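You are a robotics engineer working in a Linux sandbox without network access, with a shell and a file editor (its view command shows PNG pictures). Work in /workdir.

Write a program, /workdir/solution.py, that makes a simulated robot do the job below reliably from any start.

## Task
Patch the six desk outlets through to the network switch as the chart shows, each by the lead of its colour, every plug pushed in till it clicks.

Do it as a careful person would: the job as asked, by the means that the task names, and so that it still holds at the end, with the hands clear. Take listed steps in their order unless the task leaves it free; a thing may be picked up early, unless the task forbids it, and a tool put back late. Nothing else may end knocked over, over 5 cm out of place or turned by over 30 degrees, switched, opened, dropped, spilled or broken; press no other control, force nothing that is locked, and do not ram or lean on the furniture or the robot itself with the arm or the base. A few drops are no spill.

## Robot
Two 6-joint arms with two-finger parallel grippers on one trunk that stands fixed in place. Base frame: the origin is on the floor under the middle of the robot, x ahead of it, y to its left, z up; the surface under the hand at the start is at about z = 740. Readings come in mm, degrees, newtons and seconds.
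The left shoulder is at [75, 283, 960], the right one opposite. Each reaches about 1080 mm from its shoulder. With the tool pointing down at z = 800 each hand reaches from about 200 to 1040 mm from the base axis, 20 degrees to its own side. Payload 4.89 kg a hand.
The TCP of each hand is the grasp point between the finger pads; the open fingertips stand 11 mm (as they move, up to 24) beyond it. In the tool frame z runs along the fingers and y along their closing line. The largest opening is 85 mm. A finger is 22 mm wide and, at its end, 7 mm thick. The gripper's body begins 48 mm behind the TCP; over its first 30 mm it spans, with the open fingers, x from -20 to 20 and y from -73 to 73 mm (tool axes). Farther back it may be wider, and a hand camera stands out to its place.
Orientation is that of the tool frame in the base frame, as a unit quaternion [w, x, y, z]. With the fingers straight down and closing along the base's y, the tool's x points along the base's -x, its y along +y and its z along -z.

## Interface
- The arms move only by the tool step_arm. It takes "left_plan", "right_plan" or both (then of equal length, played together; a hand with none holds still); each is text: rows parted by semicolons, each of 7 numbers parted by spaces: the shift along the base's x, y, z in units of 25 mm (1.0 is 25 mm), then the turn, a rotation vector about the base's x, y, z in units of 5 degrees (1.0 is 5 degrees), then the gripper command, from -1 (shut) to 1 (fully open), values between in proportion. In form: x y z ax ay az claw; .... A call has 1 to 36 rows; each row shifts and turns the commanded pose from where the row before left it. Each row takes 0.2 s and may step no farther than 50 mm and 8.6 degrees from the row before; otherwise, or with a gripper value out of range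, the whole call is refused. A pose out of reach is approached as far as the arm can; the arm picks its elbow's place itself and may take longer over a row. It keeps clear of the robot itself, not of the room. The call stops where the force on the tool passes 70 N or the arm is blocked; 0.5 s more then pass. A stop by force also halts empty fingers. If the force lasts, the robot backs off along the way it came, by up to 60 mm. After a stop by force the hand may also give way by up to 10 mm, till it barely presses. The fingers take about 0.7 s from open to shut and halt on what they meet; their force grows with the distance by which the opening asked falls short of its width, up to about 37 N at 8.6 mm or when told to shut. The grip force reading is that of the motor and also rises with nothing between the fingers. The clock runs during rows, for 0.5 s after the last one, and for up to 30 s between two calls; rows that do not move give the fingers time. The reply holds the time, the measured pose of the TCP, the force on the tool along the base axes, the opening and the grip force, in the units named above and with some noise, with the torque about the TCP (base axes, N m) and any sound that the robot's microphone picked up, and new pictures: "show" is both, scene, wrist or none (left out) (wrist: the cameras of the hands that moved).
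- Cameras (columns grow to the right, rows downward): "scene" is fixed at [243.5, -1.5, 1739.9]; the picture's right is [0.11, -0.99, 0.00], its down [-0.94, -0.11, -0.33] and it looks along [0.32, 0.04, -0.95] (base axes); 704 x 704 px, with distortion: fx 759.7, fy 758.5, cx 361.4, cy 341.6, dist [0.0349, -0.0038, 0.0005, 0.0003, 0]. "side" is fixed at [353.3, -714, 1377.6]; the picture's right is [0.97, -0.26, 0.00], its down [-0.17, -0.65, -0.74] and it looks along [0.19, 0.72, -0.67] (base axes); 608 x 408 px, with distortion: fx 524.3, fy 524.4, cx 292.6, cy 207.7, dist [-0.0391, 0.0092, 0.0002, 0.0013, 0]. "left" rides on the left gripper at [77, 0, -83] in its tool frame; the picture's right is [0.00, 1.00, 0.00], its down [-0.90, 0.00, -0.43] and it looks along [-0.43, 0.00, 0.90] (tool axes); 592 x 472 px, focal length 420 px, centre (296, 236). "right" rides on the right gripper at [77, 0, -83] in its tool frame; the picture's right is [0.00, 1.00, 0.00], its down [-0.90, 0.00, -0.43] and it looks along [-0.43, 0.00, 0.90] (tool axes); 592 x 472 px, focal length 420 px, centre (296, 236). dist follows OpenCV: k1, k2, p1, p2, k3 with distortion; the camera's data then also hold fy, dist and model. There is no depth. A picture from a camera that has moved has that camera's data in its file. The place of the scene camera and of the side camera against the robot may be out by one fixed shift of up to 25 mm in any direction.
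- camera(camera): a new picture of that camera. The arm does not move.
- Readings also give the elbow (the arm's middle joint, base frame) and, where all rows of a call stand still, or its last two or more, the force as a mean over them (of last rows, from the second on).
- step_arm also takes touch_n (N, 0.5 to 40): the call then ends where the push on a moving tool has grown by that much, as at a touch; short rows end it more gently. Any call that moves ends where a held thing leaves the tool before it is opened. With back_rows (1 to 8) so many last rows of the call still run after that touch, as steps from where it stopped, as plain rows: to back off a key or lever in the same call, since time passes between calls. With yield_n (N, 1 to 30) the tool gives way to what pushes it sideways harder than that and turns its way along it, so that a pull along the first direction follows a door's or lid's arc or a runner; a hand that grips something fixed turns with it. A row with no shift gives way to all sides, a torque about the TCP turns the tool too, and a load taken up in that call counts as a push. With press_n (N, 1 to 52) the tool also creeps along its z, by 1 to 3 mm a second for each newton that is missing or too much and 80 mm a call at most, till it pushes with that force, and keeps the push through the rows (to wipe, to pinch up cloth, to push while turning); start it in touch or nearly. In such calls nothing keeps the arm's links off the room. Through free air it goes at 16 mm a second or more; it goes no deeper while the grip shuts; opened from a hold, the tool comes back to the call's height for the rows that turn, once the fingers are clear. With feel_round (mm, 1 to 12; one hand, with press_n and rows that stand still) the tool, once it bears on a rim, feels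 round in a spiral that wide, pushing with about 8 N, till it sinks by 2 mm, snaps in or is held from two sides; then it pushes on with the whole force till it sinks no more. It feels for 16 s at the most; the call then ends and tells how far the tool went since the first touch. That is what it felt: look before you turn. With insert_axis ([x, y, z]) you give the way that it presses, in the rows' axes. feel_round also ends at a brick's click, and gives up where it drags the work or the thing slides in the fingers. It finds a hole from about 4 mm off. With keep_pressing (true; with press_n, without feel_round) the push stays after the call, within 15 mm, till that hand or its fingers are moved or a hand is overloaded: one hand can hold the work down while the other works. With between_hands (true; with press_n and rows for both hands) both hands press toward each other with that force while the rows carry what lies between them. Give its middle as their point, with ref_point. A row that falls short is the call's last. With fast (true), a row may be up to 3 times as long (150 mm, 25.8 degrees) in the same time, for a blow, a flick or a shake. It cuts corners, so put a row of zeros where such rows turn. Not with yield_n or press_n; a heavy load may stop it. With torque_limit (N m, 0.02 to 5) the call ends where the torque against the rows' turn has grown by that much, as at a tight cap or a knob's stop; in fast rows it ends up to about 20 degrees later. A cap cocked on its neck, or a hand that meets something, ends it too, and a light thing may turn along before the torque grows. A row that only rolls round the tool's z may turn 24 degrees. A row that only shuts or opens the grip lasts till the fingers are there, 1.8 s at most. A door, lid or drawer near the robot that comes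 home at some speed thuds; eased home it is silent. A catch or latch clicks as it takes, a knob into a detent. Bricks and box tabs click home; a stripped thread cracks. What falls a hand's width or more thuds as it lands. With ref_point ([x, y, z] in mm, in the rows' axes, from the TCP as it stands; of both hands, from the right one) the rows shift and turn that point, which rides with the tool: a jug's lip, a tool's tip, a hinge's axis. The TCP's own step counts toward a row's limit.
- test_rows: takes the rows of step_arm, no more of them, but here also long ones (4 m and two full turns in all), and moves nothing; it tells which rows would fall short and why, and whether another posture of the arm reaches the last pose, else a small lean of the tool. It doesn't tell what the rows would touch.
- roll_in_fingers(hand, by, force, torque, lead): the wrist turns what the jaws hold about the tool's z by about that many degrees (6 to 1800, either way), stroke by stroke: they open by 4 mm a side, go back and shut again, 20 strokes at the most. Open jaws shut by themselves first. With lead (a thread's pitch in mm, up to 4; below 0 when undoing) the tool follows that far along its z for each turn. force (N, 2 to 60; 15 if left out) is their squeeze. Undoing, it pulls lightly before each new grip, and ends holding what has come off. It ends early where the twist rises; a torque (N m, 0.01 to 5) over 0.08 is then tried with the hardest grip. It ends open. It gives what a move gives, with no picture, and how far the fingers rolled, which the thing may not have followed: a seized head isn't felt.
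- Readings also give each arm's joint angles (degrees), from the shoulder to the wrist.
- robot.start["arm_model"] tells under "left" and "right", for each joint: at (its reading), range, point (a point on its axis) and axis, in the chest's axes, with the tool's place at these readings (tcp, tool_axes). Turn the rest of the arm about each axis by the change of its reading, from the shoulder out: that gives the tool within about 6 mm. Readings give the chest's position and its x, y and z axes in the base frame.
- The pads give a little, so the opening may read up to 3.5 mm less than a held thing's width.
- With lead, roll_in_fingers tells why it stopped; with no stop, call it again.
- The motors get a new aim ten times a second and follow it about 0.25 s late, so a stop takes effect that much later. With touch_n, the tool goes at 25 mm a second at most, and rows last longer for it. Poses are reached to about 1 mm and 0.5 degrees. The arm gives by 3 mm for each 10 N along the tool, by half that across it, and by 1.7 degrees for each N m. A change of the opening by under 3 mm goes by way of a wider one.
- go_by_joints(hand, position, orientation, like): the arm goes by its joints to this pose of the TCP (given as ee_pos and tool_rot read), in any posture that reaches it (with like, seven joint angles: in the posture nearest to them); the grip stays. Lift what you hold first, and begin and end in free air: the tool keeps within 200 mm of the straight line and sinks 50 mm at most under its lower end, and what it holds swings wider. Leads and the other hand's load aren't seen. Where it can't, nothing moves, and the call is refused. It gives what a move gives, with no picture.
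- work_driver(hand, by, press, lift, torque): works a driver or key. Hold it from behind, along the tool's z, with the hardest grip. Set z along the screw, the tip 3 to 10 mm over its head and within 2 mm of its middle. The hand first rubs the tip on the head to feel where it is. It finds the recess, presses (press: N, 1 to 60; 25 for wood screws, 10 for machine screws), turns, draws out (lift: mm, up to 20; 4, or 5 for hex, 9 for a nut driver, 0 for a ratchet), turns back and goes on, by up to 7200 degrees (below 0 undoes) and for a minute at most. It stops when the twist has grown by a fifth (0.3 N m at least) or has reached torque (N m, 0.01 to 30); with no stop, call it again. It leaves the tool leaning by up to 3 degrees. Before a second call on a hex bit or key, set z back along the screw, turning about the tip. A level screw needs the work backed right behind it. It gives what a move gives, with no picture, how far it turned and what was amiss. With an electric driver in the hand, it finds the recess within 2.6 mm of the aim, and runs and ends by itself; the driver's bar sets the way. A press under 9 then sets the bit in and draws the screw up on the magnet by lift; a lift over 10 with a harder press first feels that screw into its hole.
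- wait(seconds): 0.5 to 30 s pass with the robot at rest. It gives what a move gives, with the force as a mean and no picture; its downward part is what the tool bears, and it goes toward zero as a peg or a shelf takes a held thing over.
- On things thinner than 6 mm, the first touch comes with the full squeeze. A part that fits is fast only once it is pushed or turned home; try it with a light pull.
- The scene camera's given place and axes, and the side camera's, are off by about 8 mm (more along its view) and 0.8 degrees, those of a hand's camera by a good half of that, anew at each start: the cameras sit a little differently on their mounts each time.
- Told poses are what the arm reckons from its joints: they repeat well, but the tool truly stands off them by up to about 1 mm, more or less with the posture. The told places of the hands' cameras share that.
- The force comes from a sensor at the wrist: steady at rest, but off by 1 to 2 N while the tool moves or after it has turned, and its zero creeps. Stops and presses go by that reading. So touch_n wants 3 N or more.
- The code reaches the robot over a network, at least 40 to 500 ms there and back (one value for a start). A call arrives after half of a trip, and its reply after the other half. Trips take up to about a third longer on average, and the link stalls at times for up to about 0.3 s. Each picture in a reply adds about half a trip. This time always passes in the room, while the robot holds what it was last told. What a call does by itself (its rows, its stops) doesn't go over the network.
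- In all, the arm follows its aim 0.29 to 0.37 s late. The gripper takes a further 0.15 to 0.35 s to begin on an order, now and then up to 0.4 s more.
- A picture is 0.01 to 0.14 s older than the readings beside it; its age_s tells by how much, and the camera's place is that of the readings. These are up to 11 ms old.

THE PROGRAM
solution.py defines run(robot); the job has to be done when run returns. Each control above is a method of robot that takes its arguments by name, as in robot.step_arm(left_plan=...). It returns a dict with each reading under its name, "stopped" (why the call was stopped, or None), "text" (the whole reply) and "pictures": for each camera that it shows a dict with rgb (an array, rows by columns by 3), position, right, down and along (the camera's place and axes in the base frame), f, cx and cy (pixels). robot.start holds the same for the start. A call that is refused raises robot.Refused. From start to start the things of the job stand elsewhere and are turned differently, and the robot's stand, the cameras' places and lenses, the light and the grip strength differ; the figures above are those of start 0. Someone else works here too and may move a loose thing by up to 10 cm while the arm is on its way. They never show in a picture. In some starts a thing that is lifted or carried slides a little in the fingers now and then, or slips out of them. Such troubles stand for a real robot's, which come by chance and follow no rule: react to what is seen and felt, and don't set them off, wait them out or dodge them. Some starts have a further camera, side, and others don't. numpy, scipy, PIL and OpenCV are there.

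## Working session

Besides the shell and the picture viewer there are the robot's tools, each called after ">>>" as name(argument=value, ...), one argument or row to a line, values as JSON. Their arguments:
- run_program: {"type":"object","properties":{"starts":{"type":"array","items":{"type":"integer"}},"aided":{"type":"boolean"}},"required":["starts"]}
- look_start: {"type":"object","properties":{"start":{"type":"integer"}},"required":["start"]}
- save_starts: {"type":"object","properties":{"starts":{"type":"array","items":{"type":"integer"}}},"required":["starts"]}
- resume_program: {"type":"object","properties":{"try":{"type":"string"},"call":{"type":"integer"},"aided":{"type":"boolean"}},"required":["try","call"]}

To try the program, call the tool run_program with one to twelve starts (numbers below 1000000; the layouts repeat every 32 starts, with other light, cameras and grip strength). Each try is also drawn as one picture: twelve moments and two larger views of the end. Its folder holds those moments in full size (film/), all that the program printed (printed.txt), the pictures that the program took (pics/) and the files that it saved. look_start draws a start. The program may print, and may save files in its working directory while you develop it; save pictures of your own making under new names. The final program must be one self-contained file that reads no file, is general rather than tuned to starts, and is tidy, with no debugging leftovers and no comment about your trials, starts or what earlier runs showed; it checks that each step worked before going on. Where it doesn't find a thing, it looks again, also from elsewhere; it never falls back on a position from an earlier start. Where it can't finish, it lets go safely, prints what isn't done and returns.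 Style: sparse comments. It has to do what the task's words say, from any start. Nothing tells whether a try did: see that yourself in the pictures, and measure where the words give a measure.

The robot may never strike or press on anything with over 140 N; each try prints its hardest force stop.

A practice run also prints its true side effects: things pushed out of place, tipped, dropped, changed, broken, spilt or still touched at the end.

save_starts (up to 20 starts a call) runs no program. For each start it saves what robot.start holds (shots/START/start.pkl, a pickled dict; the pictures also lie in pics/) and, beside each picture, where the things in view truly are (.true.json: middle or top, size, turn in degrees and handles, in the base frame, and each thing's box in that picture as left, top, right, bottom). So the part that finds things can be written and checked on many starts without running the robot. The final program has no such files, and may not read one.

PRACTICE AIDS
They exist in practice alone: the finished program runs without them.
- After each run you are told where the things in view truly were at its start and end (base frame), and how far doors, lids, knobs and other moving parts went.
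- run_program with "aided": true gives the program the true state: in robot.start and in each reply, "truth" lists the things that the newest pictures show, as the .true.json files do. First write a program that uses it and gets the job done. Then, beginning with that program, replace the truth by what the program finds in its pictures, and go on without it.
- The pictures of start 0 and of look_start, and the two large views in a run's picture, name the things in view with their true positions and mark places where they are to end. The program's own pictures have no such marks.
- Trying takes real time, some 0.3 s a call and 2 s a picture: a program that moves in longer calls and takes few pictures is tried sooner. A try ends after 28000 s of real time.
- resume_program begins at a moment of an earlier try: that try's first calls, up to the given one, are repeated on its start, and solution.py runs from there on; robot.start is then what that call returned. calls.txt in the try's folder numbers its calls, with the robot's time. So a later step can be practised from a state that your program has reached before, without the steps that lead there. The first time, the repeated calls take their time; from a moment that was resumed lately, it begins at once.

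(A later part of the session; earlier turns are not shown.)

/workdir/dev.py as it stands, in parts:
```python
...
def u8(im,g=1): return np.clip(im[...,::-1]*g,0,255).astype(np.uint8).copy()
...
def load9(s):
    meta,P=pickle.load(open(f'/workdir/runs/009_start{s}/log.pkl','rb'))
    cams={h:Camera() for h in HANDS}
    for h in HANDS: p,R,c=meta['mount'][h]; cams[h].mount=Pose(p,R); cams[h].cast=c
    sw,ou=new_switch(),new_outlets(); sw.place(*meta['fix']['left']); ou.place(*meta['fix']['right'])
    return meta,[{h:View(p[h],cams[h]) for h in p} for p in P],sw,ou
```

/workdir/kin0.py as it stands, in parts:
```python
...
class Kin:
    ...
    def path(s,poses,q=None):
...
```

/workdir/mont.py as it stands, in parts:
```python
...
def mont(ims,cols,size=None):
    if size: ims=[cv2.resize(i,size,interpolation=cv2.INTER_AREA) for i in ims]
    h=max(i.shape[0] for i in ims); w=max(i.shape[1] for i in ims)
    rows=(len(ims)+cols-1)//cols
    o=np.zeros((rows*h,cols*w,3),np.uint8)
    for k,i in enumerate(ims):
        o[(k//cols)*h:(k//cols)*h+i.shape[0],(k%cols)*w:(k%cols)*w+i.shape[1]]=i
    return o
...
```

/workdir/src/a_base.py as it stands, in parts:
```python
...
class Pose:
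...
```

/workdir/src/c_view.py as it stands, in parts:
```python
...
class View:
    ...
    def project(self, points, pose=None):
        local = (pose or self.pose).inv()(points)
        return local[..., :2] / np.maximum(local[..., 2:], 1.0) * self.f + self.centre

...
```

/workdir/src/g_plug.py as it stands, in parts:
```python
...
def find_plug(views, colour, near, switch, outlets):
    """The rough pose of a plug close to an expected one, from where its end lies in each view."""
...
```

```bash
cd /workdir && cat src/c_view.py src/d_fixtures.py
```

```text
# Middle and half width of each lead colour's hue, and its least saturation.
COLOURS = {"red": (-6, 17, 0.36), "orange": (21, 9.5, 0.54), "yellow": (50, 13, 0.48),
           "green": (130, 38, 0.27), "blue": (224, 14, 0.46), "purple": (272, 26, 0.24)}
LENS = Pose([77, 0, -83], Rotation.from_euler("ZX", [90, -25.3], degrees=True).as_matrix())


class Camera:
    """What is learnt of a hand's camera: how it truly sits against its told place, and its colour cast."""

    def __init__(self):
        self.mount, self.cast = Pose(), np.ones(3, np.float32)

    def balance(self, pictures):
        pixels = np.concatenate([cv2.blur(p["rgb"], (5, 5))[:300:3, ::3].reshape(-1, 3) for p in pictures]) + 0.5
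        grey = pixels[(np.ptp(pixels, axis=1) < 0.35 * pixels.max(1))]
        mat = grey[grey.sum(1) <= np.percentile(grey.sum(1), 50)].mean(0)
        self.cast = (mat / mat.mean()).astype(np.float32)


class View:
    def __init__(self, picture, camera):
        self.camera = camera
        self.f = np.array([picture["f"], picture.get("fy", picture["f"])], float)
        self.centre = np.array([picture["cx"], picture["cy"]], float) - 0.5
        self.rgb = np.ascontiguousarray(picture["rgb"]).astype(np.float32) / camera.cast
        axes = np.stack([picture["right"], picture["down"], picture["along"]], 1)
        self.told = Pose(picture["position"], Rotation.from_matrix(axes).as_matrix())

    @property
    def pose(self):
        return self.told @ self.camera.mount

    def project(self, points, pose=None):
        local = (pose or self.pose).inv()(points)
        return local[..., :2] / np.maximum(local[..., 2:], 1.0) * self.f + self.centre

    def ray(self, pixel):
        return self.pose.R @ unit([*(np.asarray(pixel) - self.centre) / self.f, 1.0])

    def sample(self, points, image=None):
        pixels = self.project(points).astype(np.float32)
        return cv2.remap(self.rgb if image is None else image, pixels, None, cv2.INTER_LINEAR)

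    def shows(self, points):
        """Which points are in the picture and not behind the open fingers."""
        pixels = self.project(points)
        across, down = np.moveaxis((pixels - self.centre) / self.f, -1, 0)
        inside = ((pixels > 1) & (pixels < np.array(self.rgb.shape[1::-1]) - 2)).all(-1)
        return inside & ((down < 0.15) | (np.abs(across) < 0.27))


class Sheet:
    """A pixel grid on the x-y plane of a pose: columns run along x, rows along y."""

    def __init__(self, plane, xs, ys, grain):
        self.plane, self.grain, self.corner = plane, grain, np.array([xs[0], ys[0]], float)
        u, v = np.meshgrid(np.arange(xs[0], xs[1] + grain / 2, grain), np.arange(ys[0], ys[1] + grain / 2, grain))
        self.points = plane(np.stack([u, v, 0 * u], -1))

    def point(self, pixels):
        flat = np.asarray(pixels, float) * self.grain + self.corner
        return self.plane(np.concatenate([flat, 0 * flat[..., :1]], -1))

    def pixel(self, points):
        return (self.plane.inv()(points)[..., :2] - self.corner) / self.grain

    def draw(self, views, hides=None):
        """The sheet as the nearest camera sees each of its points; black where none does."""
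        image, nearest = np.zeros(self.points.shape, np.float32), np.full(self.points.shape[:2], np.inf)
        for view in views:
            away = np.where(view.shows(self.points), np.linalg.norm(self.points - view.pose.p, axis=-1), np.inf)
            if hides:
                away[hides(view.pose.p, self.points)] = np.inf
            image[away < nearest] = view.sample(self.points)[away < nearest]
            nearest = np.minimum(nearest, away)
        return image


def level(origin, yaw=0.0):
    """A level plane as one reads it from the robot's side: x to the right, y toward the reader."""
    return frame(origin, heading(yaw - 90), -Z)


def viewpoint(target, distance, yaw=0.0, lean=(0, 0, 0)):
    """The tool pose that has the target in the middle of the hand camera's picture."""
    tool = tool_pose([0, 0, 0], yaw, lean)
    return tool.moved(target - (tool @ LENS)([0, 0, distance]))


def ramp(values, low, high):
    return np.clip((values - low) / (high - low), 0, 1)


def disc(diameter):
    return cv2.getStructuringElement(cv2.MORPH_ELLIPSE, (int(diameter) | 1,) * 2)


def hsv_of(rgb, blur=0.7):
    return cv2.cvtColor(cv2.GaussianBlur(rgb, (0, 0), blur), cv2.COLOR_RGB2HSV)


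def tint(hsv, colour):
    """How surely each pixel has a lead's colour, from 0 to 1."""
    hue, spread, least = COLOURS[colour]
    return (ramp(np.abs(wrap(hsv[..., 0] - hue)), spread + 2, spread - 2) * ramp(hsv[..., 1], least - 0.1, least + 0.1)
            * ramp(hsv[..., 1] * hsv[..., 2], 6, 14)).astype(np.float32)


def blobs(mask):
    """The boxes (left, top, width, height) and areas of a mask's connected parts, and its labels."""
    _, labels, stats, _ = cv2.connectedComponentsWithStats(mask.astype(np.uint8))
    return stats[1:, :4], stats[1:, 4], labels


TABLE = 740.0


class Fixture:
    """A box with a row of jacks. Its frame is in the middle of the jacks' faces, x away from the robot, z up."""

    def __init__(self, count, pitch, height, facing, boxes):
        self.count, self.pitch, self.height, self.facing = count, pitch, height, facing
        self.boxes = np.array(boxes, float)
        self.pose = None

    def place(self, origin, yaw):
        self.pose = frame(origin, heading(yaw))

    @property
    def yaw(self):
        return bearing(self.pose.R[:, 0])

    def jack(self, index, pose=None):
        return (pose or self.pose) @ Pose([0, ((self.count - 1) / 2 - index) * self.pitch, 0], self.facing)

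    def distance(self, points):
        local = self.pose.inv()(points)[..., None, :]
        beyond = np.maximum(self.boxes[:, 0] - local, local - self.boxes[:, 1])
        return (np.linalg.norm(np.maximum(beyond, 0), axis=-1) + np.minimum(beyond.max(-1), 0)).min(-1)

    def hides(self, eye, points):
        """Which points lie behind the fixture's body."""
        eye, points = self.pose.inv()(eye), self.pose.inv()(points)
        low, high = ((side - eye) / (points - eye + 1e-9) for side in self.boxes[-1])
        return np.minimum(low, high).max(-1) < np.minimum(np.maximum(low, high).min(-1), 1)


def new_switch():
    return Fixture(8, 26.0, TABLE + 48, np.eye(3), [[(0, -100, -8), (10, 100, 9)], [(9, -113, -17), (78, 113, 27)]])


def new_outlets():
    return Fixture(6, 36.0, TABLE + 40, frame([0, 0, 0], -Z, -X).R,
                   [[(-8, -99, -10), (7, 99, 0)], [(-28, -111, -40), (43, 111, -9)]])


def find_switch(switch, views):
    """Looks for the row of white port numbers on the switch's blue top."""
    sheet = Sheet(level([0, 0, switch.height + 25]), (-450, 300), (-1000, -550), 1.0)
    shares = np.linspace(0, 1, switch.count)[:, None]
    for view in views:
        image = sheet.draw([view])
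        hsv, red = hsv_of(image), cv2.GaussianBlur(image[..., 0], (0, 0), 0.7)
        blue = (np.abs(wrap(hsv[..., 0] - 211)) < 14) & (hsv[..., 1] > 0.22)
        top = cv2.morphologyEx(blue.astype(np.uint8), cv2.MORPH_CLOSE, disc(21)) > 0
        ground, peak = cv2.morphologyEx(red, cv2.MORPH_OPEN, disc(11)), cv2.dilate(red * top, disc(15))
        boxes, _, _ = blobs(top & (red > 1.5 * ground) & (red > 0.4 * ground + 0.6 * peak))
        boxes = boxes[(boxes[:, 3] > 12) & (boxes[:, 3] < 25) & (boxes[:, 2] > 4) & (boxes[:, 2] < 20)]
        marks = sheet.point(boxes[:, :2] + (boxes[:, 2:] - 1) / 2)
        for first, last in itertools.permutations(marks, 2):
            if first[1] > last[1] and abs(np.linalg.norm(last - first) / switch.pitch - switch.count + 1) < 0.5:
                if (cKDTree(marks).query(first + shares * (last - first))[0] < 4).sum() >= switch.count - 1:
                    yaw = bearing(first - last) - 90
                    switch.place((first + last) / 2 - 22 * heading(yaw) - 25 * Z, yaw)
                    return True
    return False


def find_outlets(outlets, views):
    """Looks for the white slab of the outlet strip with its dark openings."""
    sheet = Sheet(level([0, 0, outlets.height - 5]), (-200, 550), (-1000, -550), 2.0)
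    hsv = hsv_of(sheet.draw(views), 0.5)
    pale = hsv[..., 2] * ramp(hsv[..., 1], 0.35, 0.2).astype(np.float32)
    v, u = np.mgrid[-60:61:2, -130:131:2]
    best = 0.55
    for yaw in range(-16, 17, 2):
        across, back = np.tensordot(turn(yaw * Z)[:2, :2], [u, v], 1)
        slab = (np.abs(across) < 110) & (back > -43) & (back < 28)
        holes = (np.abs(across % outlets.pitch - outlets.pitch / 2) < 6) & (np.abs(back) < 5)
        scores = cv2.matchTemplate(pale, (slab & ~holes).astype(np.float32), cv2.TM_CCOEFF_NORMED)
        _, score, _, corner = cv2.minMaxLoc(scores)
        if score > best:
            best = score
            outlets.place(sheet.point(np.add(corner, [65, 30])) + 5 * Z, yaw)
    return best > 0.55


def spot_jack(view, jack, reach):
    """The pixel at the middle of a jack's opening, looked for within reach of where it should be."""
    def edges(image):
        return cv2.GaussianBlur(image, (0, 0), 1.5) - cv2.GaussianBlur(image, (0, 0), 7)

    face = jack @ frame([0, 0, 0], Y, X)
    sheet = Sheet(face, (-10 - reach[0], 10 + reach[0]), (-10 - reach[1], 10 + reach[1]), 0.2)
    if not view.shows(face([[-8, -7, 0], [8, -7, 0], [-8, 8, 0], [8, 8, 0]])).all():
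        return None
    v, u = np.mgrid[-50:51, -50:51] * 0.2
    hole = np.maximum(ramp(np.abs(u), 6.1, 5.9) * ramp(np.abs(v), 4.1, 3.9),
                      ramp(np.abs(u), 2.6, 2.4) * ramp(np.abs(v - 3), 3.7, 3.5))
    model = edges(-hole.astype(np.float32))[19:-14, 12:-12]
    seen = edges(np.log(view.sample(sheet.points).mean(-1) + 20))[19:-14, 12:-12]
    scores = cv2.matchTemplate(seen, model, cv2.TM_CCOEFF_NORMED)
    _, score, _, (column, row) = cv2.minMaxLoc(scores[1:-1, 1:-1])
    if score < 0.5:
        return None
    peak = scores[row:row + 3, column:column + 3]
    fine = [np.clip((a - c) / min(2 * (a - 2 * b + c), -1e-6), -1, 1) for a, b, c in (peak[1], peak[:, 1])]
    return view.project(sheet.point(np.add([column + 51, row + 51], fine)))


def gauge(fixture, camera, views):
    """Fits the fixture's place, and how the camera sits on the hand, to the jacks seen from several sides."""
    def split(x):
        return frame(x[:3], heading(x[3])), Pose(x[4:7], turn(x[7:]))

    def misses(x):
        pose, mount = split(x)
        lenses = {view: view.told @ mount for view in views}
        jacks = [fixture.jack(i, pose).p for i in range(fixture.count)]
        return np.array([view.project(jacks[i], lenses[view]) - pixel for view, i, pixel in marks])

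    def residuals(x):
        return np.concatenate([misses(x).ravel(), [x[2] - fixture.height], x[4:7] / 5, x[7:] / 0.6])

    x = np.array([*fixture.pose.p, fixture.yaw, *camera.mount.p, *turn_of(camera.mount.R)])
    for reach in ((11, 16), (5, 7), (3, 3)):
        marks = [(v, i, spot_jack(v, fixture.jack(i), reach)) for v in views for i in range(fixture.count)]
        marks = [mark for mark in marks if mark[2] is not None]
        if len(marks) < 10:
            return False
        for loss in ("soft_l1", "cauchy"):
            x = least_squares(residuals, x, loss=loss, f_scale=1.5).x
        fixture.pose, camera.mount = split(x)
    good = np.linalg.norm(misses(x), axis=1) < 3
    trace("gauge", x, len(marks), good.sum(), np.sqrt(np.mean(misses(x)[good] ** 2)))
    ends = {i for (_, i, _), fits in zip(marks, good) if fits}
    return good.sum() >= 10 and len({v for (v, _, _), fits in zip(marks, good) if fits}) >= 3 and (
        {0, fixture.count - 1} <= ends or len(ends) >= fixture.count - 2)
```

```bash
cd /workdir && cat src/e_chart.py src/f_leads.py
```

```text
def ink_of(rgb, grain):
    """How much darker than the ground round it each grey pixel is."""
    grey = rgb.mean(-1)
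    ground = cv2.morphologyEx(grey, cv2.MORPH_CLOSE, disc(9 / grain))
    chroma = np.ptp(cv2.GaussianBlur(rgb, (0, 0), 0.6 / grain), axis=-1) / (ground + 1)
    coloured = cv2.dilate(ramp(chroma, 0.25, 0.35), disc(2 / grain))
    return ((1 - grey / (ground + 1)) * (1 - coloured)).astype(np.float32)


def writing_in(ink, least_height):
    """The part of a strip that holds its tall marks, or None."""
    boxes, _, _ = blobs(ink > max(0.5 * np.percentile(ink, 99.5), 0.15))
    boxes = boxes[(boxes[:, 3] > least_height) & (boxes[:, 3] < len(ink) - 1)]
    if not len(boxes):
        return None
    (left, top), (right, bottom) = boxes[:, :2].min(0), (boxes[:, :2] + boxes[:, 2:]).max(0)
    return ink[top:bottom, left:right]


def likeness(writing, strip, height):
    """How well some writing, brought to a height in pixels, matches what is printed in a strip."""
    best, strip = 0.0, cv2.GaussianBlur(strip, (0, 0), height / 25)
    for tall, wide in itertools.product((0.95, 1.0, 1.05), (0.92, 1.0, 1.08)):
        scale = tall * height / len(writing)
        model = np.pad(cv2.resize(writing, None, fx=scale * wide, fy=scale, interpolation=cv2.INTER_CUBIC), 4)
        if model.shape[1] <= strip.shape[1]:
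            model = cv2.GaussianBlur(model, (0, 0), height / 25)
            best = max(best, cv2.matchTemplate(strip, model, cv2.TM_CCOEFF_NORMED).max())
    return best


def jack_numbers(fixture, view, offset, size, light):
    """The strips in which a fixture's jacks are numbered, and the height of the numbers in pixels."""
    strips = []
    for index in range(fixture.count):
        middle = fixture.jack(index).p + fixture.pose.R @ offset
        sheet = Sheet(level(middle, fixture.yaw), (-size[0], size[0]), (-size[1], size[1]), 0.3)
        rgb = view.sample(sheet.points)
        strips.append(ink_of(np.repeat(300 - rgb[..., :1], 3, -1) if light else rgb, 0.3))
    heights = [len(w) for w in (writing_in(strip, 25) for strip in strips) if w is not None]
    return [np.pad(strip, 8) for strip in strips], np.median(heights or [1])


def chart_rows(view, middle, yaw):
    """For each colour's bar on the chart, the writing to its left and to its right."""
    sheet = Sheet(level(middle, yaw) @ Pose(R=turn([69, 0, 0])), (-330, 330), (-170, 150), 0.6)
    rgb = sheet.draw([view])
    hsv, ink, rows = hsv_of(rgb), ink_of(rgb, 0.6), {}
    for colour in COLOURS:
        boxes, areas, _ = blobs(cv2.morphologyEx((tint(hsv, colour) > 0.5).astype(np.uint8), cv2.MORPH_CLOSE, disc(5)))
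        bars = [(area, *box) for box, area in zip(boxes, areas) if 4 < box[2] / box[3] < 12 and 170 < box[2] < 450]
        if bars:
            _, left, top, width, height = max(bars)
            band = ink[max(top - height // 4, 0):top + height + height // 4]
            sides = band[:, max(left - width * 11 // 20, 0):left], band[:, left + width:left + width * 27 // 20]
            rows[colour] = [writing_in(side, 0.6 * height) if side.size else None for side in sides]
    return {colour: row for colour, row in rows.items() if all(w is not None for w in row)}


def match_numbers(writings, strips, height):
    """Gives each writing its own jack; None unless every other way of doing so fits clearly worse."""
    scores = np.array([[likeness(w, strip, height) for strip in strips] for w in writings])
    rows, jacks = linear_sum_assignment(-scores)
    trace("match", jacks, scores[rows, jacks].min())
    for row, jack in zip(rows, jacks):
        others = scores.copy()
        others[row, jack] = -1
        if others[linear_sum_assignment(-others)].sum() > scores[rows, jacks].sum() - 0.02:
            return None
    return jacks if np.median(scores[rows, jacks]) > 0.7 else None


def thin_parts(tinted, grain):
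    """The mask of a lead's colour, without specks and without things too broad to be a lead."""
    mask = (tinted > 0.5).astype(np.uint8)
    broad = cv2.morphologyEx((tinted > 0.25).astype(np.uint8), cv2.MORPH_OPEN, disc(23 / grain))
    mask[cv2.dilate(broad, disc(31 / grain)) > 0] = 0
    mask = cv2.morphologyEx(cv2.morphologyEx(mask, cv2.MORPH_CLOSE, disc(3 / grain)), cv2.MORPH_OPEN, disc(2.5 / grain))
    _, areas, labels = blobs(mask)
    return np.append(False, areas * grain ** 2 > 25)[labels].astype(np.uint8)


def centre_line(mask, cover, grain):
    """The longest course along a mask, which may pass under what `cover` marks, as pixels 2 mm apart."""
    spots = np.argwhere(mask)[:, ::-1]
    cells = np.unique(spots * grain // 3, axis=0, return_inverse=True)[1].ravel()
    if len(spots) * grain ** 2 < 150 or cells.max() > 3000:
        return None
    spots = np.stack([np.bincount(cells, c) for c in spots.T], 1) / np.bincount(cells)[:, None]
    apart = np.linalg.norm(spots[:, None] - spots, axis=-1) * grain
    links = np.where(apart < 8, apart, 0)
    bare = cv2.dilate(cover | mask, disc(9 / grain)) == 0
    for a, b in zip(*minimum_spanning_tree(apart).nonzero()):
        if 8 <= apart[a, b] < 220:
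            u, v = np.linspace(spots[a], spots[b], 30).round().astype(int).T
            links[a, b] = apart[a, b] * (bare[v, u].mean() < 0.25 + 8 / apart[a, b])
    links = sparse.csr_matrix(links)
    courses, groups = [], connected_components(links, directed=False)[1]
    for group in np.argsort(-np.bincount(groups))[:3]:
        reach = [(groups == group) * 1.0]
        for _ in range(3):
            reach.append(np.nan_to_num(dijkstra(links, False, np.argmax(reach[-1])), posinf=-1))
        courses.append((reach[-1].max(), reach[-1], reach[-2]))
    length, forth, back = max(courses, key=lambda c: c[0])
    if length < 30:
        return None
    on = (forth >= 0) & (forth + back < length + 20)
    marks, spots = (forth - back + length)[on] / 2, spots[on]
    weights = np.exp(-0.5 * ((marks[:, None] - marks) / 3.0) ** 2)
    weights /= weights.sum(1, keepdims=True)
    marks, spots = weights @ marks, weights @ spots
    order = np.argsort(marks)
    return np.stack([np.interp(np.arange(marks.min(), marks.max(), 2.0), marks[order], c[order]) for c in spots.T], 1)


def plug_at_end(line, mask, sheet):
    """The rough pose of the plug at a course's last point, or None if the course ends without one."""
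    spots = sheet.point(np.argwhere(mask)[:, ::-1])
    place = frame(line[-1], line[-4] - line[max(-16, -len(line))])
    for _ in range(3):
        local = place.inv()(spots)
        near = local[(np.abs(local[:, 1]) < 10) & (local[:, 0] > -36) & (local[:, 0] < 12)]
        if len(near) < 10:
            return None
        front = np.percentile(near[:, 0], 98)
        boot, neck = near[near[:, 0] > front - 11], near[near[:, 0] < front - 20]
        if len(neck):
            place = frame(place([front, boot[:, 1].mean(), 0]), place.R @ (boot.mean(0) - neck.mean(0)))
    return place if len(boot) * sheet.grain ** 2 > 80 else None


class Lead:
    """A lead as it lies: its course from the left end to the right, and its plugs."""

    def __init__(self, colour, line, desk):
        sheet, mask = desk.sheet, desk.masks[colour]
        self.colour = colour
        self.line = sheet.point(line if sheet.point(line[0])[1] > sheet.point(line[-1])[1] else line[::-1])
        self.length = 2.0 * len(line)
        self.plugs = {"left": plug_at_end(self.line[::-1], mask, sheet), "right": plug_at_end(self.line, mask, sheet)}
        u, v = sheet.pixel(self.line).round().astype(int).T
        noses = [plug([a, 0, 0]) for plug in self.plugs.values() if plug for a in range(-6, 9, 2)]
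        self.body = np.vstack([self.line, *noses])
        self.seen = np.append(desk.tints[colour][v, u], [0.7] * len(noses))

    def crossings_under(self, other):
        """At how many places the other lead lies on this one."""
        apart, nearest = cKDTree(other.body).query(self.body)
        places, count = ndimage.label(ndimage.binary_closing(apart < 3.5, np.ones(5)) | (apart < 3.5))
        return sum((self.seen - other.seen[nearest])[places == k + 1].min() < -0.4 for k in range(count))


class Desk:
    """The leads on a patch of the desk, as some views show them."""

    def __init__(self, views, sheet, switch, outlets):
        self.sheet = sheet
        hsv = hsv_of(sheet.draw(views, switch.hides))
        behind = outlets.pose.inv()(sheet.points)[..., 0] > 110
        self.tints = {c: tint(hsv, c) * ~behind for c in COLOURS}
        self.masks = {c: thin_parts(self.tints[c], sheet.grain) for c in COLOURS}
        unseen = (hsv[..., 2] < 1) | (outlets.distance(sheet.points) < 12)
        self.cover = (unseen | np.any(list(self.masks.values()), 0)).astype(np.uint8)

    def lead(self, colour):
        line = centre_line(self.masks[colour], self.cover, self.sheet.grain)
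        return None if line is None else Lead(colour, line, self)
```

```bash
cd /workdir && cat src/g_plug.py src/j_job.py src/z_exp.py; cat tmp/c8.py; cat show.py mont.py; ls runs
```

```text
def prism(*sections):
    """The corners of a body given by its cross sections (x, half width, bottom, top)."""
    return np.array([(x, side * half, z) for x, half, *ends in sections for side in (-1, 1) for z in ends], float)


BOOT = prism((0, 6.85, -5, 5), (-12, 6.85, -5, 5), (-18, 3.5, -3.5, 3.5))
NECK = np.array([(x, *r * heading(angle)[:2]) for x, r in ((-17, 3.6), (-34, 2.8)) for angle in range(0, 360, 45)])
NOSE = prism((0, 5.85, -4, 4), (8, 5.85, -4, 4))
LATCH = prism((6.5, 1.6, 4, 5), (-7, 1.6, 6.8, 7.8))


class Silhouette:
    """The coloured part of a plug as one view shows it, to be compared with a plug's shape."""

    def __init__(self, view, colour, rough):
        self.view = view
        hsv = hsv_of(view.rgb, 0.6)
        self.scale = view.f[0] / np.linalg.norm(rough.p - view.pose.p)
        window = view.project(rough(prism((12, 15, -5, 5), (-27, 15, -5, 5))))
        inside = cv2.fillConvexPoly(np.zeros(hsv.shape[:2], np.uint8), cv2.convexHull(window.astype(np.int32)), 1)
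        step = max(1, int(self.scale / 1.2))
        self.pixels = np.argwhere(inside[::step, ::step])[:, ::-1] * step
        hsv = hsv[self.pixels[:, 1], self.pixels[:, 0]]
        tinted, chroma = tint(hsv, colour), hsv[:, 1] * hsv[:, 2]
        strong = np.median(chroma[tinted > 0.5]) if (tinted > 0.5).any() else 255
        self.seen = np.minimum(2 * tinted, ramp(chroma / strong, 0.25, 0.7))
        self.weight = (step / self.scale) * (1 - 0.6 * np.max([tint(hsv, c) for c in COLOURS if c != colour], 0))

    def cover(self, corners):
        hull = cv2.convexHull(self.view.project(corners).astype(np.float32))[:, 0].astype(float)
        edges = np.roll(hull, -1, 0) - hull
        inward = edges[:, ::-1] * [-1, 1] / (np.linalg.norm(edges, axis=1, keepdims=True) + 1e-9)
        return ramp((self.pixels @ inward.T - (hull * inward).sum(1)).min(1), -1.2, 1.2)

    def misfit(self, plug):
        eye = plug.inv()(self.view.pose.p)
        shape = np.maximum(self.cover(plug(BOOT)), self.cover(plug(NECK)))
        for part, in_front in ((NOSE, eye[0] > 0), (LATCH, eye[2] > 5)):
            if in_front:
                shape = shape * (1 - self.cover(plug(part)))
        return (shape - self.seen) * self.weight


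def nearest_point(starts, directions):
    across = [np.eye(3) - np.outer(d, d) for d in directions]
    return np.linalg.solve(sum(across), sum(a @ s for a, s in zip(across, starts)))


def refine(function, x, steps, rounds):
    """Gauss-Newton with given difference steps; returns the parameters and the sum of squares."""
    x, now = np.array(x, float), function(x)
    for _ in range(rounds):
        slopes = np.stack([function(x + step) - now for step in np.diag(steps)], 1)
        change = -steps * np.linalg.solve(slopes.T @ slopes + 1e-3 * np.eye(len(x)), slopes.T @ now)
        trials = [(x + share * change, function(x + share * change)) for share in (1.0, 2.0)]
        better, then = min(trials, key=lambda t: t[1] @ t[1])
        if then @ then > 0.998 * now @ now:
            break
        x, now = better, then
    return x, now @ now


def fit_plug(views, colour, rough):
    """A plug's pose, how many quarter turns it is rolled from latch up, and the misfit in mm2 for each view."""
    silhouettes = [Silhouette(view, colour, rough) for view in views]

    def pose_of(x, quarters):
        return Pose(x[:3], turn(x[3] * Z) @ turn(x[4] * Y) @ turn((x[5] + 90 * quarters) * X))

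    def misfit(x, quarters):
        leanings = [(x[2] - rough.p[2]) / 4, x[4] / 8, x[5] / 8]
        return np.concatenate([s.misfit(pose_of(x, quarters)) for s in silhouettes] + [leanings])

    steps, start = np.array([0.2, 0.2, 0.3, 0.8, 1.5, 1.5]), [*rough.p, bearing(rough.R[:, 0]), 0, 0]
    start = refine(lambda x: misfit(x, 2), start, steps, 6)[0]
    fits = [(*refine(lambda x: misfit(x, q), [*start[:5], 0], steps, 8), q) for q in range(4)]
    x, cost, quarters = min(fits, key=lambda fit: fit[1])
    trace("fit", colour, x, [round(f[1], 1) for f in fits])
    rest = TABLE + (6.85 if quarters % 2 else 5)
    if x[2] < rest + 1.8 and abs(x[4]) < 7 and abs(x[5]) < 10:
        flat = refine(lambda y: misfit([y[0], y[1], rest, y[2], 0, 0], quarters), x[[0, 1, 3]], steps[[0, 1, 3]], 6)[0]
        x = [flat[0], flat[1], rest, flat[2], 0, 0]
    return pose_of(x, quarters), quarters, cost / len(views)


def find_plug(views, colour, near, switch, outlets):
    """The rough pose of a plug close to an expected one, from where its end lies in each view."""
    ends = []
    for view in views:
        sheet = Sheet(level(near.p), (-90, 90), (-90, 90), 0.7)
        lead = Desk([view], sheet, switch, outlets).lead(colour)
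        plugs = [p for p in (lead.plugs.values() if lead else ()) if p and p.R[:, 0] @ near.R[:, 0] > 0.5]
        plugs = [p for p in plugs if np.linalg.norm(p.p - near.p) < 60]
        if not plugs:
            return None
        ends.append(min(plugs, key=lambda p: np.linalg.norm(p.p - near.p)))
    rays = [unit(end.p - view.pose.p) for end, view in zip(ends, views)]
    place = nearest_point([end.p for end in ends], rays)
    if not TABLE - 6 < place[2] < TABLE + 100:
        return None
    if place[2] < TABLE + 12:
        place = np.mean([end.p + ray * (TABLE + 5.5 - end.p[2]) / ray[2] for end, ray in zip(ends, rays)], 0)
    return frame(place, sum(end.R[:, 0] for end in ends))


class Job:
    def __init__(self, robot):
        self.arms = Arms(robot)
        self.cameras = {h: Camera() for h in HANDS}
        self.switch, self.outlets = new_switch(), new_outlets()
        self.fixtures = {"left": self.switch, "right": self.outlets}

    def look(self, ways, gaps=None):
        self.arms.move(ways, gaps, rest=2, look=True)
        note_pictures(self.arms.reply["pictures"])
        return {h: View(self.arms.reply["pictures"][h], self.cameras[h]) for h in ways}

    def find_fixtures(self):
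        for x, y in ((700, -30), (760, -130), (640, 70), (780, 70), (620, -130)):
            self.look({h: tool_pose([x, y + 160 * SIDE[h], 1090]) for h in HANDS})
            views = []
            for hand, camera in self.cameras.items():
                camera.balance([self.arms.reply["pictures"][hand]])
                views.append(View(self.arms.reply["pictures"][hand], camera))
            if find_switch(self.switch, views) and find_outlets(self.outlets, views[::-1][:1]):
                return True
        return False


import pickle
PICS=[]
def note_pictures(p): PICS.append(p)
def trace(*a): print(*a)
def run(robot):
    np.set_printoptions(precision=2,suppress=True,linewidth=200)
    j=Job(robot); a=j.arms
    if not j.find_fixtures(): print('no fixtures'); return
    print('coarse',len(PICS),j.switch.pose.p,j.outlets.pose.p)
    sights={'left':[(280,0,0),(210,0,22),(190,55,30),(180,0,40),(230,-55,30)],'right':[(230,0,0),(260,0,12),(220,70,12),(200,0,30),(220,-70,12)]}
    views={h:[] for h in HANDS}
    for k in range(5):
        v=j.look({h:viewpoint(j.fixtures[h].pose.p,sights[h][k][0],sights[h][k][1],[0,-sights[h][k][2],0]) for h in HANDS})
        if a.reply['stopped']: print(a.reply['stopped'])
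        for h in HANDS: views[h].append(v[h])
    for h in HANDS: print(gauge(j.fixtures[h],j.cameras[h],views[h]))
    mid=(j.switch.pose.p+j.outlets.pose.p)/2
    j.look({'left':tool_pose([mid[0]-165,mid[1]+300,1060]),'right':tool_pose([mid[0]-165,mid[1],1060],0,[0,-58,0])})
    vs=[]
    for x in (mid[0]-80,mid[0]-380): vs+=j.look({h:tool_pose([x,-25+205*SIDE[h],1090]) for h in HANDS}).values()
    desk=Desk(vs,Sheet(level([0,0,744]),(-500,560),(-920,-270),1.0),j.switch,j.outlets)
    meta={'n':len(PICS),'mount':{h:(c.mount.p,c.mount.R,c.cast) for h,c in j.cameras.items()},'fix':{h:(f.pose.p,f.yaw) for h,f in j.fixtures.items()},'plugs':[]}
    for c in COLOURS:
        l=desk.lead(c)
        if l is None or not all(l.plugs.values()) or l.plugs['left'].p[1]-l.plugs['right'].p[1]<300: print('skip',c); continue
        meta['plugs'].append((c,{h:(p.p,p.R) for h,p in l.plugs.items()}))
        for off in (1,-1):
            j.look({h:viewpoint(l.plugs[h].p,255,90,[-20+12*off,16*off,0]) for h in HANDS})
    pickle.dump((meta,PICS),open('log.pkl','wb'))
import sys; sys.path.insert(0,'/workdir')
from dev import *
import builtins
E_=[];last=[None]
def tr(*a): last[0]=a
import dev; dev.trace=tr
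for s in S9:
    meta,V,sw,ou=load9(s); t=time.time()
    T=[o for o in json.load(open(f'shots/{s}/pics/000_scene.true.json'))['things'] if 'plug' in o['name']]
    for k,(c,pl) in enumerate(meta['plugs']):
        for h in HANDS:
            vs=[V[meta['n']+2*k+o][h] for o in (0,1)]
            r=find_plug(vs,c,Pose(*pl[h]),sw,ou)
            if r is None: print(s,c,h,'not found',pl[h][0]); continue
            p,q,cost=fit_plug(vs,c,r); ctr=p([-7,0,0]); x=last[0][2]
            o=min(T,key=lambda o:np.linalg.norm(np.array(o['centre'])-ctr)); e=p.R.T@(ctr-o['centre']) if c!='purple' else np.zeros(3)
            ey=wrap(bearing(p.R[:,0])-o['yaw']+90)
            if c!='purple' and q==0 and o['centre'][2]==745 and cost<20: E_.append([h=='left',*e,ey,x[2]-745,x[4],x[5],cost,min(last[0][3][1:])/2])
            if q or cost>12 or np.abs(e).max()>1.6 or p.p[2]!=745: print(s,c,h,'q',q,'err',e,'fit',x[2:],'truez',o['centre'][2],last[0][3])
    print('time',round((time.time()-t)/12,2))
E_=np.array(E_)
for h in (1,0): print(E_[E_[:,0]==h].mean(0),'\n',E_[E_[:,0]==h].std(0))
import sys,glob
from mont import *
run=sorted(glob.glob('runs/*'+sys.argv[1]+'*'))[-1]
sel=sys.argv[2:]
fs=[f for f in sorted(glob.glob(run+'/pics/*.png')) if not f.split('/')[-1].startswith('000')]
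if sel and sel[0]=='hand': fs=[f for f in fs if 'left' in f or 'right' in f]; sel=sel[1:]
if sel: fs=[f for f in fs if any(f.split('/')[-1].startswith(s) for s in sel)]
ims=[]
for f in fs[:12]:
    im=cv2.imread(f)
    if im.shape[0]>472: im=cv2.resize(im,(472,472),interpolation=cv2.INTER_AREA)
    im=np.clip(im*1.3,0,255).astype(np.uint8)
    cv2.putText(im,f.split('/')[-1][:-4],(5,im.shape[0]-8),0,.7,(255,255,255),2); ims.append(im)
cv2.imwrite('tmp/a.png',mont(ims,3 if len(ims)>4 else 2)); print(run,len(fs))
import pickle,sys,cv2,numpy as np
def mont(ims,cols,size=None):
    if size: ims=[cv2.resize(i,size,interpolation=cv2.INTER_AREA) for i in ims]
    h=max(i.shape[0] for i in ims); w=max(i.shape[1] for i in ims)
    rows=(len(ims)+cols-1)//cols
    o=np.zeros((rows*h,cols*w,3),np.uint8)
    for k,i in enumerate(ims):
        o[(k//cols)*h:(k//cols)*h+i.shape[0],(k%cols)*w:(k%cols)*w+i.shape[1]]=i
    return o
def crop(im,x0,y0,x1,y1,s,gain=1.0,grid=20):
    c=np.clip(im[y0:y1,x0:x1,::-1]*float(gain),0,255).astype(np.uint8)
    c=cv2.resize(c,None,fx=s,fy=s,interpolation=cv2.INTER_CUBIC)
    if grid:
        for x in range((x0//grid+1)*grid,x1,grid):
            X=int((x-x0+.5)*s); cv2.line(c,(X,0),(X,8),(0,255,255),1); cv2.putText(c,str(x),(X-12,20),0,.4,(0,255,255),1)
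        for y in range((y0//grid+1)*grid,y1,grid):
            Y=int((y-y0+.5)*s); cv2.line(c,(0,Y),(8,Y),(0,255,255),1); cv2.putText(c,str(y),(10,Y+4),0,.4,(0,255,255),1)
    return c
003_start25
004_start0
005_start0
006_start0
007_start0
008_start1
008_start13
008_start15
008_start16
008_start19
008_start20
008_start23
008_start25
008_start26
008_start31
008_start5
008_start6
009_start0
009_start1
009_start13
009_start15
009_start19
009_start25
009_start26
009_start5
```

View /workdir/start0/pics/000_scene.png

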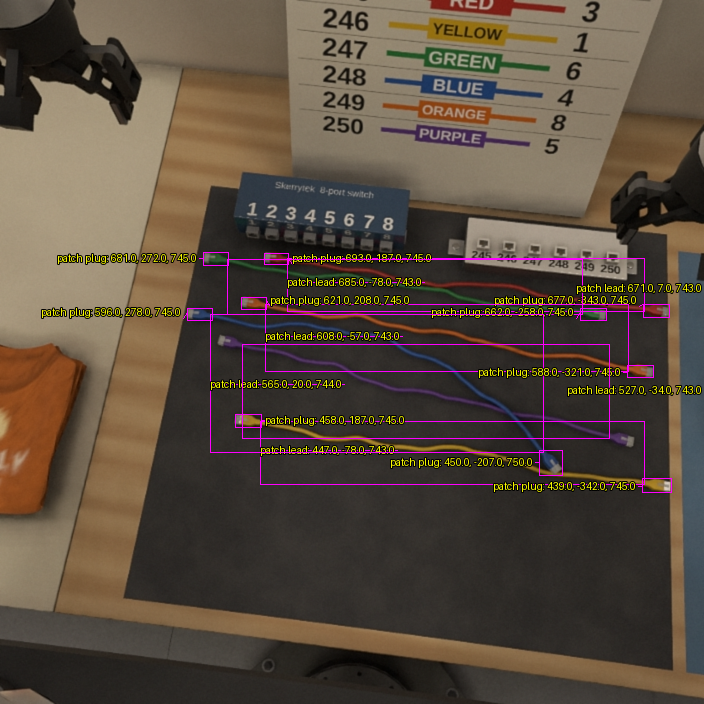

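```bash
cd /workdir && ls runs/007_start0 runs/007_start0/pics | head -60; cat runs/007_start0/printed.txt | cut -c1-220 | head -70
```

```text
runs/007_start0:
calls.txt
film
film.png
log.pkl
pics
printed.txt
solution.py

runs/007_start0/pics:
000_left.json
000_left.png
000_right.json
000_right.png
000_scene.json
000_scene.png
000_side.json
000_side.png
003_left.json
003_left.png
003_right.json
003_right.png
045_left.json
045_left.png
045_right.json
045_right.png
066_left.json
066_left.png
066_right.json
066_right.png
073_left.json
073_left.png
073_right.json
073_right.png
0 0 [-5.7, -0.3, -0.3] [-4.0, -1.0, 1.0] [0.3, 0.7, -0.2] [-8.0, -0.1, 0.1] [-8.0, -1.0, -0.0] [0.0, 0.3, -0.3] []
1 0 [-6.2, -0.4, -0.4] [-3.0, -1.0, -0.0] [0.0, 0.2, -0.3] [-7.9, 0.5, 0.1] [-11.0, -4.0, 1.0] [0.2, 0.2, 0.1] []
2 0 [-6.6, 1.9, 0.1] [-9.0, 1.0, 1.0] [0.5, 0.6, 0.3] [-7.9, 2.7, -0.1] [-10.0, -1.0, -0.0] [-0.3, 0.3, 0.2] []
3 0 [-6.9, 2.4, 0.3] [-7.0, -0.0, -0.0] [0.0, 0.3, -0.3] [-8.1, 3.0, -0.3] [-12.0, -1.0, 0.0] [0.1, 0.6, 0.3] []
-1 0 [-5.9, -0.3, -0.3] [-4.0, 1.0, 1.0] [0.2, 0.1, 0.3] [-7.8, -0.1, -0.2] [-14.0, 6.0, 0.0] [0.2, 0.1, 0.3] []
-2 0 [-6.7, -2.7, -0.3] [-7.0, -1.0, 2.0] [0.0, 0.3, 0.0] [-7.6, -3.6, 0.2] [-17.0, 2.0, 3.0] [-0.2, 0.2, -0.2] []
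-3 0 [-6.9, -2.9, -0.1] [-6.0, 1.0, 1.0] [0.1, 0.2, 0.0] [-7.6, -3.9, -0.1] [-16.0, -1.0, 0.0] [-0.2, 0.2, -0.2] []
0 1 [-5.6, -0.2, 0.0] [-4.0, 2.0, -2.0] [0.2, 0.3, 0.0] [-7.5, -0.6, 1.1] [-16.0, -8.0, 1.0] [-0.2, 0.3, -0.1] []
0 2 [-7.0, -0.1, 2.8] [-8.0, -0.0, 2.0] [-0.2, 0.1, 0.0] [-7.4, 1.6, 2.1] [-15.0, -3.0, -1.0] [0.2, 0.6, 0.2] []
0 3 [-7.1, 0.4, 2.1] [-6.0, -1.0, -1.0] [0.2, 0.5, -0.1] [-7.2, 0.9, 2.9] [-14.0, 3.0, 0.0] [0.3, -0.2, 0.4] []
0 4 [-7.1, 0.2, 4.5] [-7.0, -1.0, 3.0] [-0.1, 0.2, 0.2] [-7.0, -1.2, 4.2] [-12.0, -1.0, -0.0] [-0.3, 0.6, -0.1] []
0 -1 [-5.5, -0.2, -0.1] [-4.0, -1.0, 4.0] [-0.3, 0.3, 0.1] [-5.5, -0.5, -0.0] [-7.0, -2.0, 7.0] [0.0, -0.1, -0.3] []
0 -2 [-6.6, 0.0, -3.3] [-7.0, 0.0, 0.0] [0.3, 0.3, 0.1] [-6.4, -0.1, -3.2] [-4.0, -3.0, 3.0] [0.2, 0.2, -0.1] []
0 -3 [-6.7, -0.3, -3.2] [-8.0, -0.0, 2.0] [-0.1, 0.3, -0.3] [-6.3, 0.0, -3.0] [-5.0, -1.0, -1.0] [0.2, 0.4, -0.1] []
0 -4 [-6.7, -0.3, -4.3] [-6.0, 2.0, 2.0] [0.0, 0.1, 0.1] [-6.3, -0.2, -3.8] [-5.0, -1.0, -0.0] [0.1, 0.1, -0.0] []
-8.0 [-7.6, -0.7, 0.1] [0.0, 1.0, 1.0] [0.0, 0.0, 0.1] [-7.9, -1.0, -0.5] [0.0, -1.0, -1.0] [-0.4, -0.2, -0.1] [] None
-7.0 [-7.9, 0.4, -0.4] [-0.0, -1.0, 1.0] [0.0, 0.1, 0.1] [-7.4, 0.2, -0.2] [-1.0, -3.0, -2.0] [0.1, 0.6, -0.2] [] None
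-6.0 [-6.3, -0.3, -0.3] [-2.0, -0.0, 0.0] [0.0, 0.2, 0.1] [-6.5, 0.1, -0.3] [-1.0, -2.0, -2.0] [0.1, -0.3, 0.5] [] None
-5.0 [-5.7, -0.2, -0.3] [-4.0, -1.0, -1.0] [0.0, 0.0, 0.0] [-5.7, 0.2, -0.2] [-4.0, -2.0, -4.0] [0.1, 0.2, -0.2] [] None
-4.0 [-5.2, -0.2, -0.3] [-7.0, -1.0, -0.0] [0.0, 0.1, 0.0] [-5.3, -0.1, 0.2] [-6.0, -2.0, -3.0] [0.1, 0.3, -0.2] [] None
-3.0 [-4.3, -0.3, -0.4] [-10.0, -1.0, 0.0] [0.0, 0.3, 0.0] [-4.8, -0.2, 0.3] [-9.0, -2.0, -1.0] [0.0, 0.1, 0.0] [] None
-2.0 [-3.4, -0.2, -0.2] [-14.0, -2.0, -1.0] [0.2, 0.2, -0.1] [-3.7, 0.1, 0.8] [-13.0, -1.0, -0.0] [0.1, 0.3, -0.0] [] None
-1.0 [-0.2, -0.3, -0.4] [-12.0, -2.0, -2.0] [-0.2, -0.3, -0.2] [-3.1, -0.1, 0.6] [-16.0, -1.0, 3.0] [0.0, 0.4, 0.0] ['heard: snap'] None
0.0 [-0.1, -0.3, -0.4] [-12.0, -4.0, -4.0] [0.1, 0.2, -0.1] [-2.3, 0.1, 0.5] [-21.0, -3.0, 5.0] [-0.5, -0.2, 0.1] [] None
1.0 [0.4, -0.3, -0.4] [-13.0, -5.0, -4.0] [0.1, 0.1, 0.2] [0.6, -0.3, -0.1] [-22.0, -2.0, 5.0] [0.1, -0.1, 0.2] ['heard: snap'] None
2.0 [0.6, -0.4, -0.4] [-16.0, -5.0, -4.0] [0.1, 0.2, 0.0] [0.7, -0.2, -0.1] [-25.0, -3.0, 4.0] [0.0, 0.4, -0.3] [] None
3.0 [0.9, -0.2, -0.3] [-21.0, -4.0, -4.0] [-0.3, 0.1, -0.2] [0.8, -0.3, -0.1] [-28.0, -3.0, 4.0] [-0.1, 0.2, -0.2] [] None
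4.0 [0.8, -0.2, -0.3] [-30.0, -5.0, -3.0] [-0.2, 0.5, 0.0] [1.9, -0.2, -0.1] [-32.0, -3.0, 3.0] [0.2, 0.4, 0.3] [] None
5.0 [1.4, -0.3, -0.4] [-40.0, -4.0, -1.0] [0.3, 0.7, 0.1] [1.9, -0.2, -0.2] [-36.0, -5.0, 3.0] [-0.2, 0.3, -0.2] [] None
6.0 [1.3, -0.2, -0.5] [-52.0, -4.0, 0.0] [0.2, 0.5, -0.1] [6.6, -0.3, -0.5] [-34.0, -5.0, 2.0] [0.0, 0.2, -0.3] [] None
7.0 [1.4, -0.2, -0.4] [-69.0, -3.0, 2.0] [0.2, 0.7, 0.0] [6.8, -0.3, -0.5] [-35.0, -6.0, -1.0] [-0.0, 0.2, 0.3] [] None
8.0 [1.3, -0.3, -0.6] [-8.0, 0.0, 6.0] [0.2, 0.8, 0.0] [6.7, -0.3, -0.5] [-6.0, -1.0, 5.0] [-0.1, 0.3, 0.2] [] stopped in row 1 (left hand): the force on the tool passed its limit at 84 N (the readings are from after the
-2 [0.7, -0.3, -0.6] [7.0, -3.0, 1.0] [-0.3, -0.7, 0.0] [-6.1, 0.9, -0.7] [1.0, -2.0, -1.0] [0.3, 0.4, 0.0] ['heard: pop'] None
-3 [-0.8, -0.6, -0.5] [13.0, -2.0, -2.0] [-0.2, -0.5, 0.0] [-3.9, -0.4, -0.4] [0.0, -1.0, -1.0] [-0.1, 0.6, 0.0] [] None
-4 [-8.4, 1.4, 0.4] [1.0, -1.0, 0.0] [0.2, 0.7, 0.0] [-4.1, -0.0, -0.0] [0.0, -1.0, -1.0] [-0.1, -0.3, -0.2] ['heard: pop'] None
```

```bash
cd /workdir && cat kin0.py | head -60; python3 - <<'E'
import json
d=json.load(open('shots/0/pics/000_scene.true.json'))
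for o in d['things']:
    if 'lead' not in o['name']: print(o)
E
```

```text
from lib0 import *
from scipy.optimize import least_squares
np.set_printoptions(precision=1,suppress=True,linewidth=200)
class Kin:
    def __init__(s,start,h):
        m=start['arm_model'][h]; s.at=np.array(m['at']); s.rng=np.array(m['range']); s.pt=np.array(m['point'])+start['chest position']; s.ax=np.array(m['axis']); s.tcp=np.array(m['tcp'])+start['chest position']; s.R=np.array(m['tool_axes']).T
    def fk(s,q):
        R=np.eye(3);t=np.zeros(3);pts=[]
        for i in range(7):
            pts.append(R@s.pt[i]+t)
            r=Rot.from_rotvec(s.ax[i]*np.radians(q[i]-s.at[i])).as_matrix()
            t=R@(s.pt[i]-r@s.pt[i])+t; R=R@r
        return R@s.tcp+t,R@s.R,np.array(pts)
    def ik(s,p,R,q0):
        def f(q):
            a,b,_=s.fk(q); return np.r_[a-p,200*Rot.from_matrix(b@R.T).as_rotvec(),q[2]]
        r=least_squares(f,q0); return r.x,np.linalg.norm(r.fun)
    def path(s,poses,q=None):
        q=s.at.copy() if q is None else q
        for p1,R1 in poses:
            p0,R0_,_=s.fk(q); w=Rot.from_matrix(R1@R0_.T).as_rotvec()
            for t in np.linspace(0,1,8)[1:]:
                q,e=s.ik(p0+(np.array(p1)-p0)*t,Rot.from_rotvec(w*t).as_matrix()@R0_,q)
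            print(p1,q,round(e,1),'wrist',s.fk(q)[2][4:6].round(0).tolist())
        return q
{'name': 'patch plug', 'centre': [693.0, 187.0, 745.0], 'size': [14.0, 11.0, 30.0], 'yaw': 178.0, 'tilt': 90, 'foot_top_z': [740.0, 751.0], 'box': [264, 253, 288, 264]}
{'name': 'patch plug', 'centre': [677.0, -343.0, 745.0], 'size': [14.0, 11.0, 30.0], 'yaw': -2.0, 'tilt': 90, 'foot_top_z': [740.0, 751.0], 'box': [643, 304, 669, 317]}
{'name': 'patch plug', 'centre': [458.0, 187.0, 745.0], 'size': [14.0, 11.0, 30.0], 'yaw': 178.0, 'tilt': 90, 'foot_top_z': [740.0, 751.0], 'box': [235, 414, 261, 427]}
{'name': 'patch plug', 'centre': [439.0, -342.0, 745.0], 'size': [14.0, 11.0, 30.0], 'yaw': -2.0, 'tilt': 90, 'foot_top_z': [740.0, 751.0], 'box': [642, 478, 671, 492]}
{'name': 'patch plug', 'centre': [681.0, 272.0, 745.0], 'size': [14.0, 11.0, 30.0], 'yaw': 178.0, 'tilt': 90, 'foot_top_z': [740.0, 751.0], 'box': [203, 252, 228, 265]}
{'name': 'patch plug', 'centre': [662.0, -258.0, 745.0], 'size': [14.0, 11.0, 30.0], 'yaw': -2.0, 'tilt': 90, 'foot_top_z': [740.0, 751.0], 'box': [580, 308, 606, 320]}
{'name': 'patch plug', 'centre': [596.0, 278.0, 745.0], 'size': [14.0, 11.0, 30.0], 'yaw': 179.0, 'tilt': 90, 'foot_top_z': [740.0, 751.0], 'box': [187, 308, 212, 320]}
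{'name': 'patch plug', 'centre': [450.0, -207.0, 750.0], 'size': [14.0, 11.0, 30.0], 'yaw': -47.0, 'tilt': 89, 'foot_top_z': [744.0, 756.0], 'box': [539, 450, 562, 475]}
{'name': 'patch plug', 'centre': [621.0, 208.0, 745.0], 'size': [14.0, 11.0, 30.0], 'yaw': 176.0, 'tilt': 90, 'foot_top_z': [740.0, 751.0], 'box': [241, 297, 266, 309]}
{'name': 'patch plug', 'centre': [588.0, -321.0, 745.0], 'size': [14.0, 11.0, 30.0], 'yaw': -4.0, 'tilt': 90, 'foot_top_z': [740.0, 751.0], 'box': [627, 365, 653, 377]}
```

```bash
cd /workdir && cat > tmp/d1.py <<'E'
import sys; sys.path.insert(0,'/workdir')
from dev import *
import dev; dev.trace=lambda *a:None
ims=[]
for s,c,h in [(0,'yellow','left'),(19,'blue','left'),(19,'blue','right'),(15,'red','right'),(5,'green','right'),(13,'orange','left')]:
    meta,V,sw,ou=load9(s)
    ks=[k for k,(cc,pl) in enumerate(meta['plugs']) if cc==c]
    if not ks: continue
    k=ks[0]; pl=meta['plugs'][k][1]
    vs=[V[meta['n']+2*k+o][h] for o in (0,1)]
    r=find_plug(vs,c,Pose(*pl[h]),sw,ou)
    if r is None: r=Pose(*pl[h])
    for v in vs:
        u,w=v.project(r([-8,0,0])).astype(int)
        im=u8(v.rgb,1.5)[w-30:w+30,u-40:u+40]
        ims.append(cv2.resize(im,None,fx=4,fy=4,interpolation=cv2.INTER_CUBIC))
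cv2.imwrite('tmp/a.png',mont(ims,4))
E
python3 tmp/d1.py
```

```text
(no output)
```

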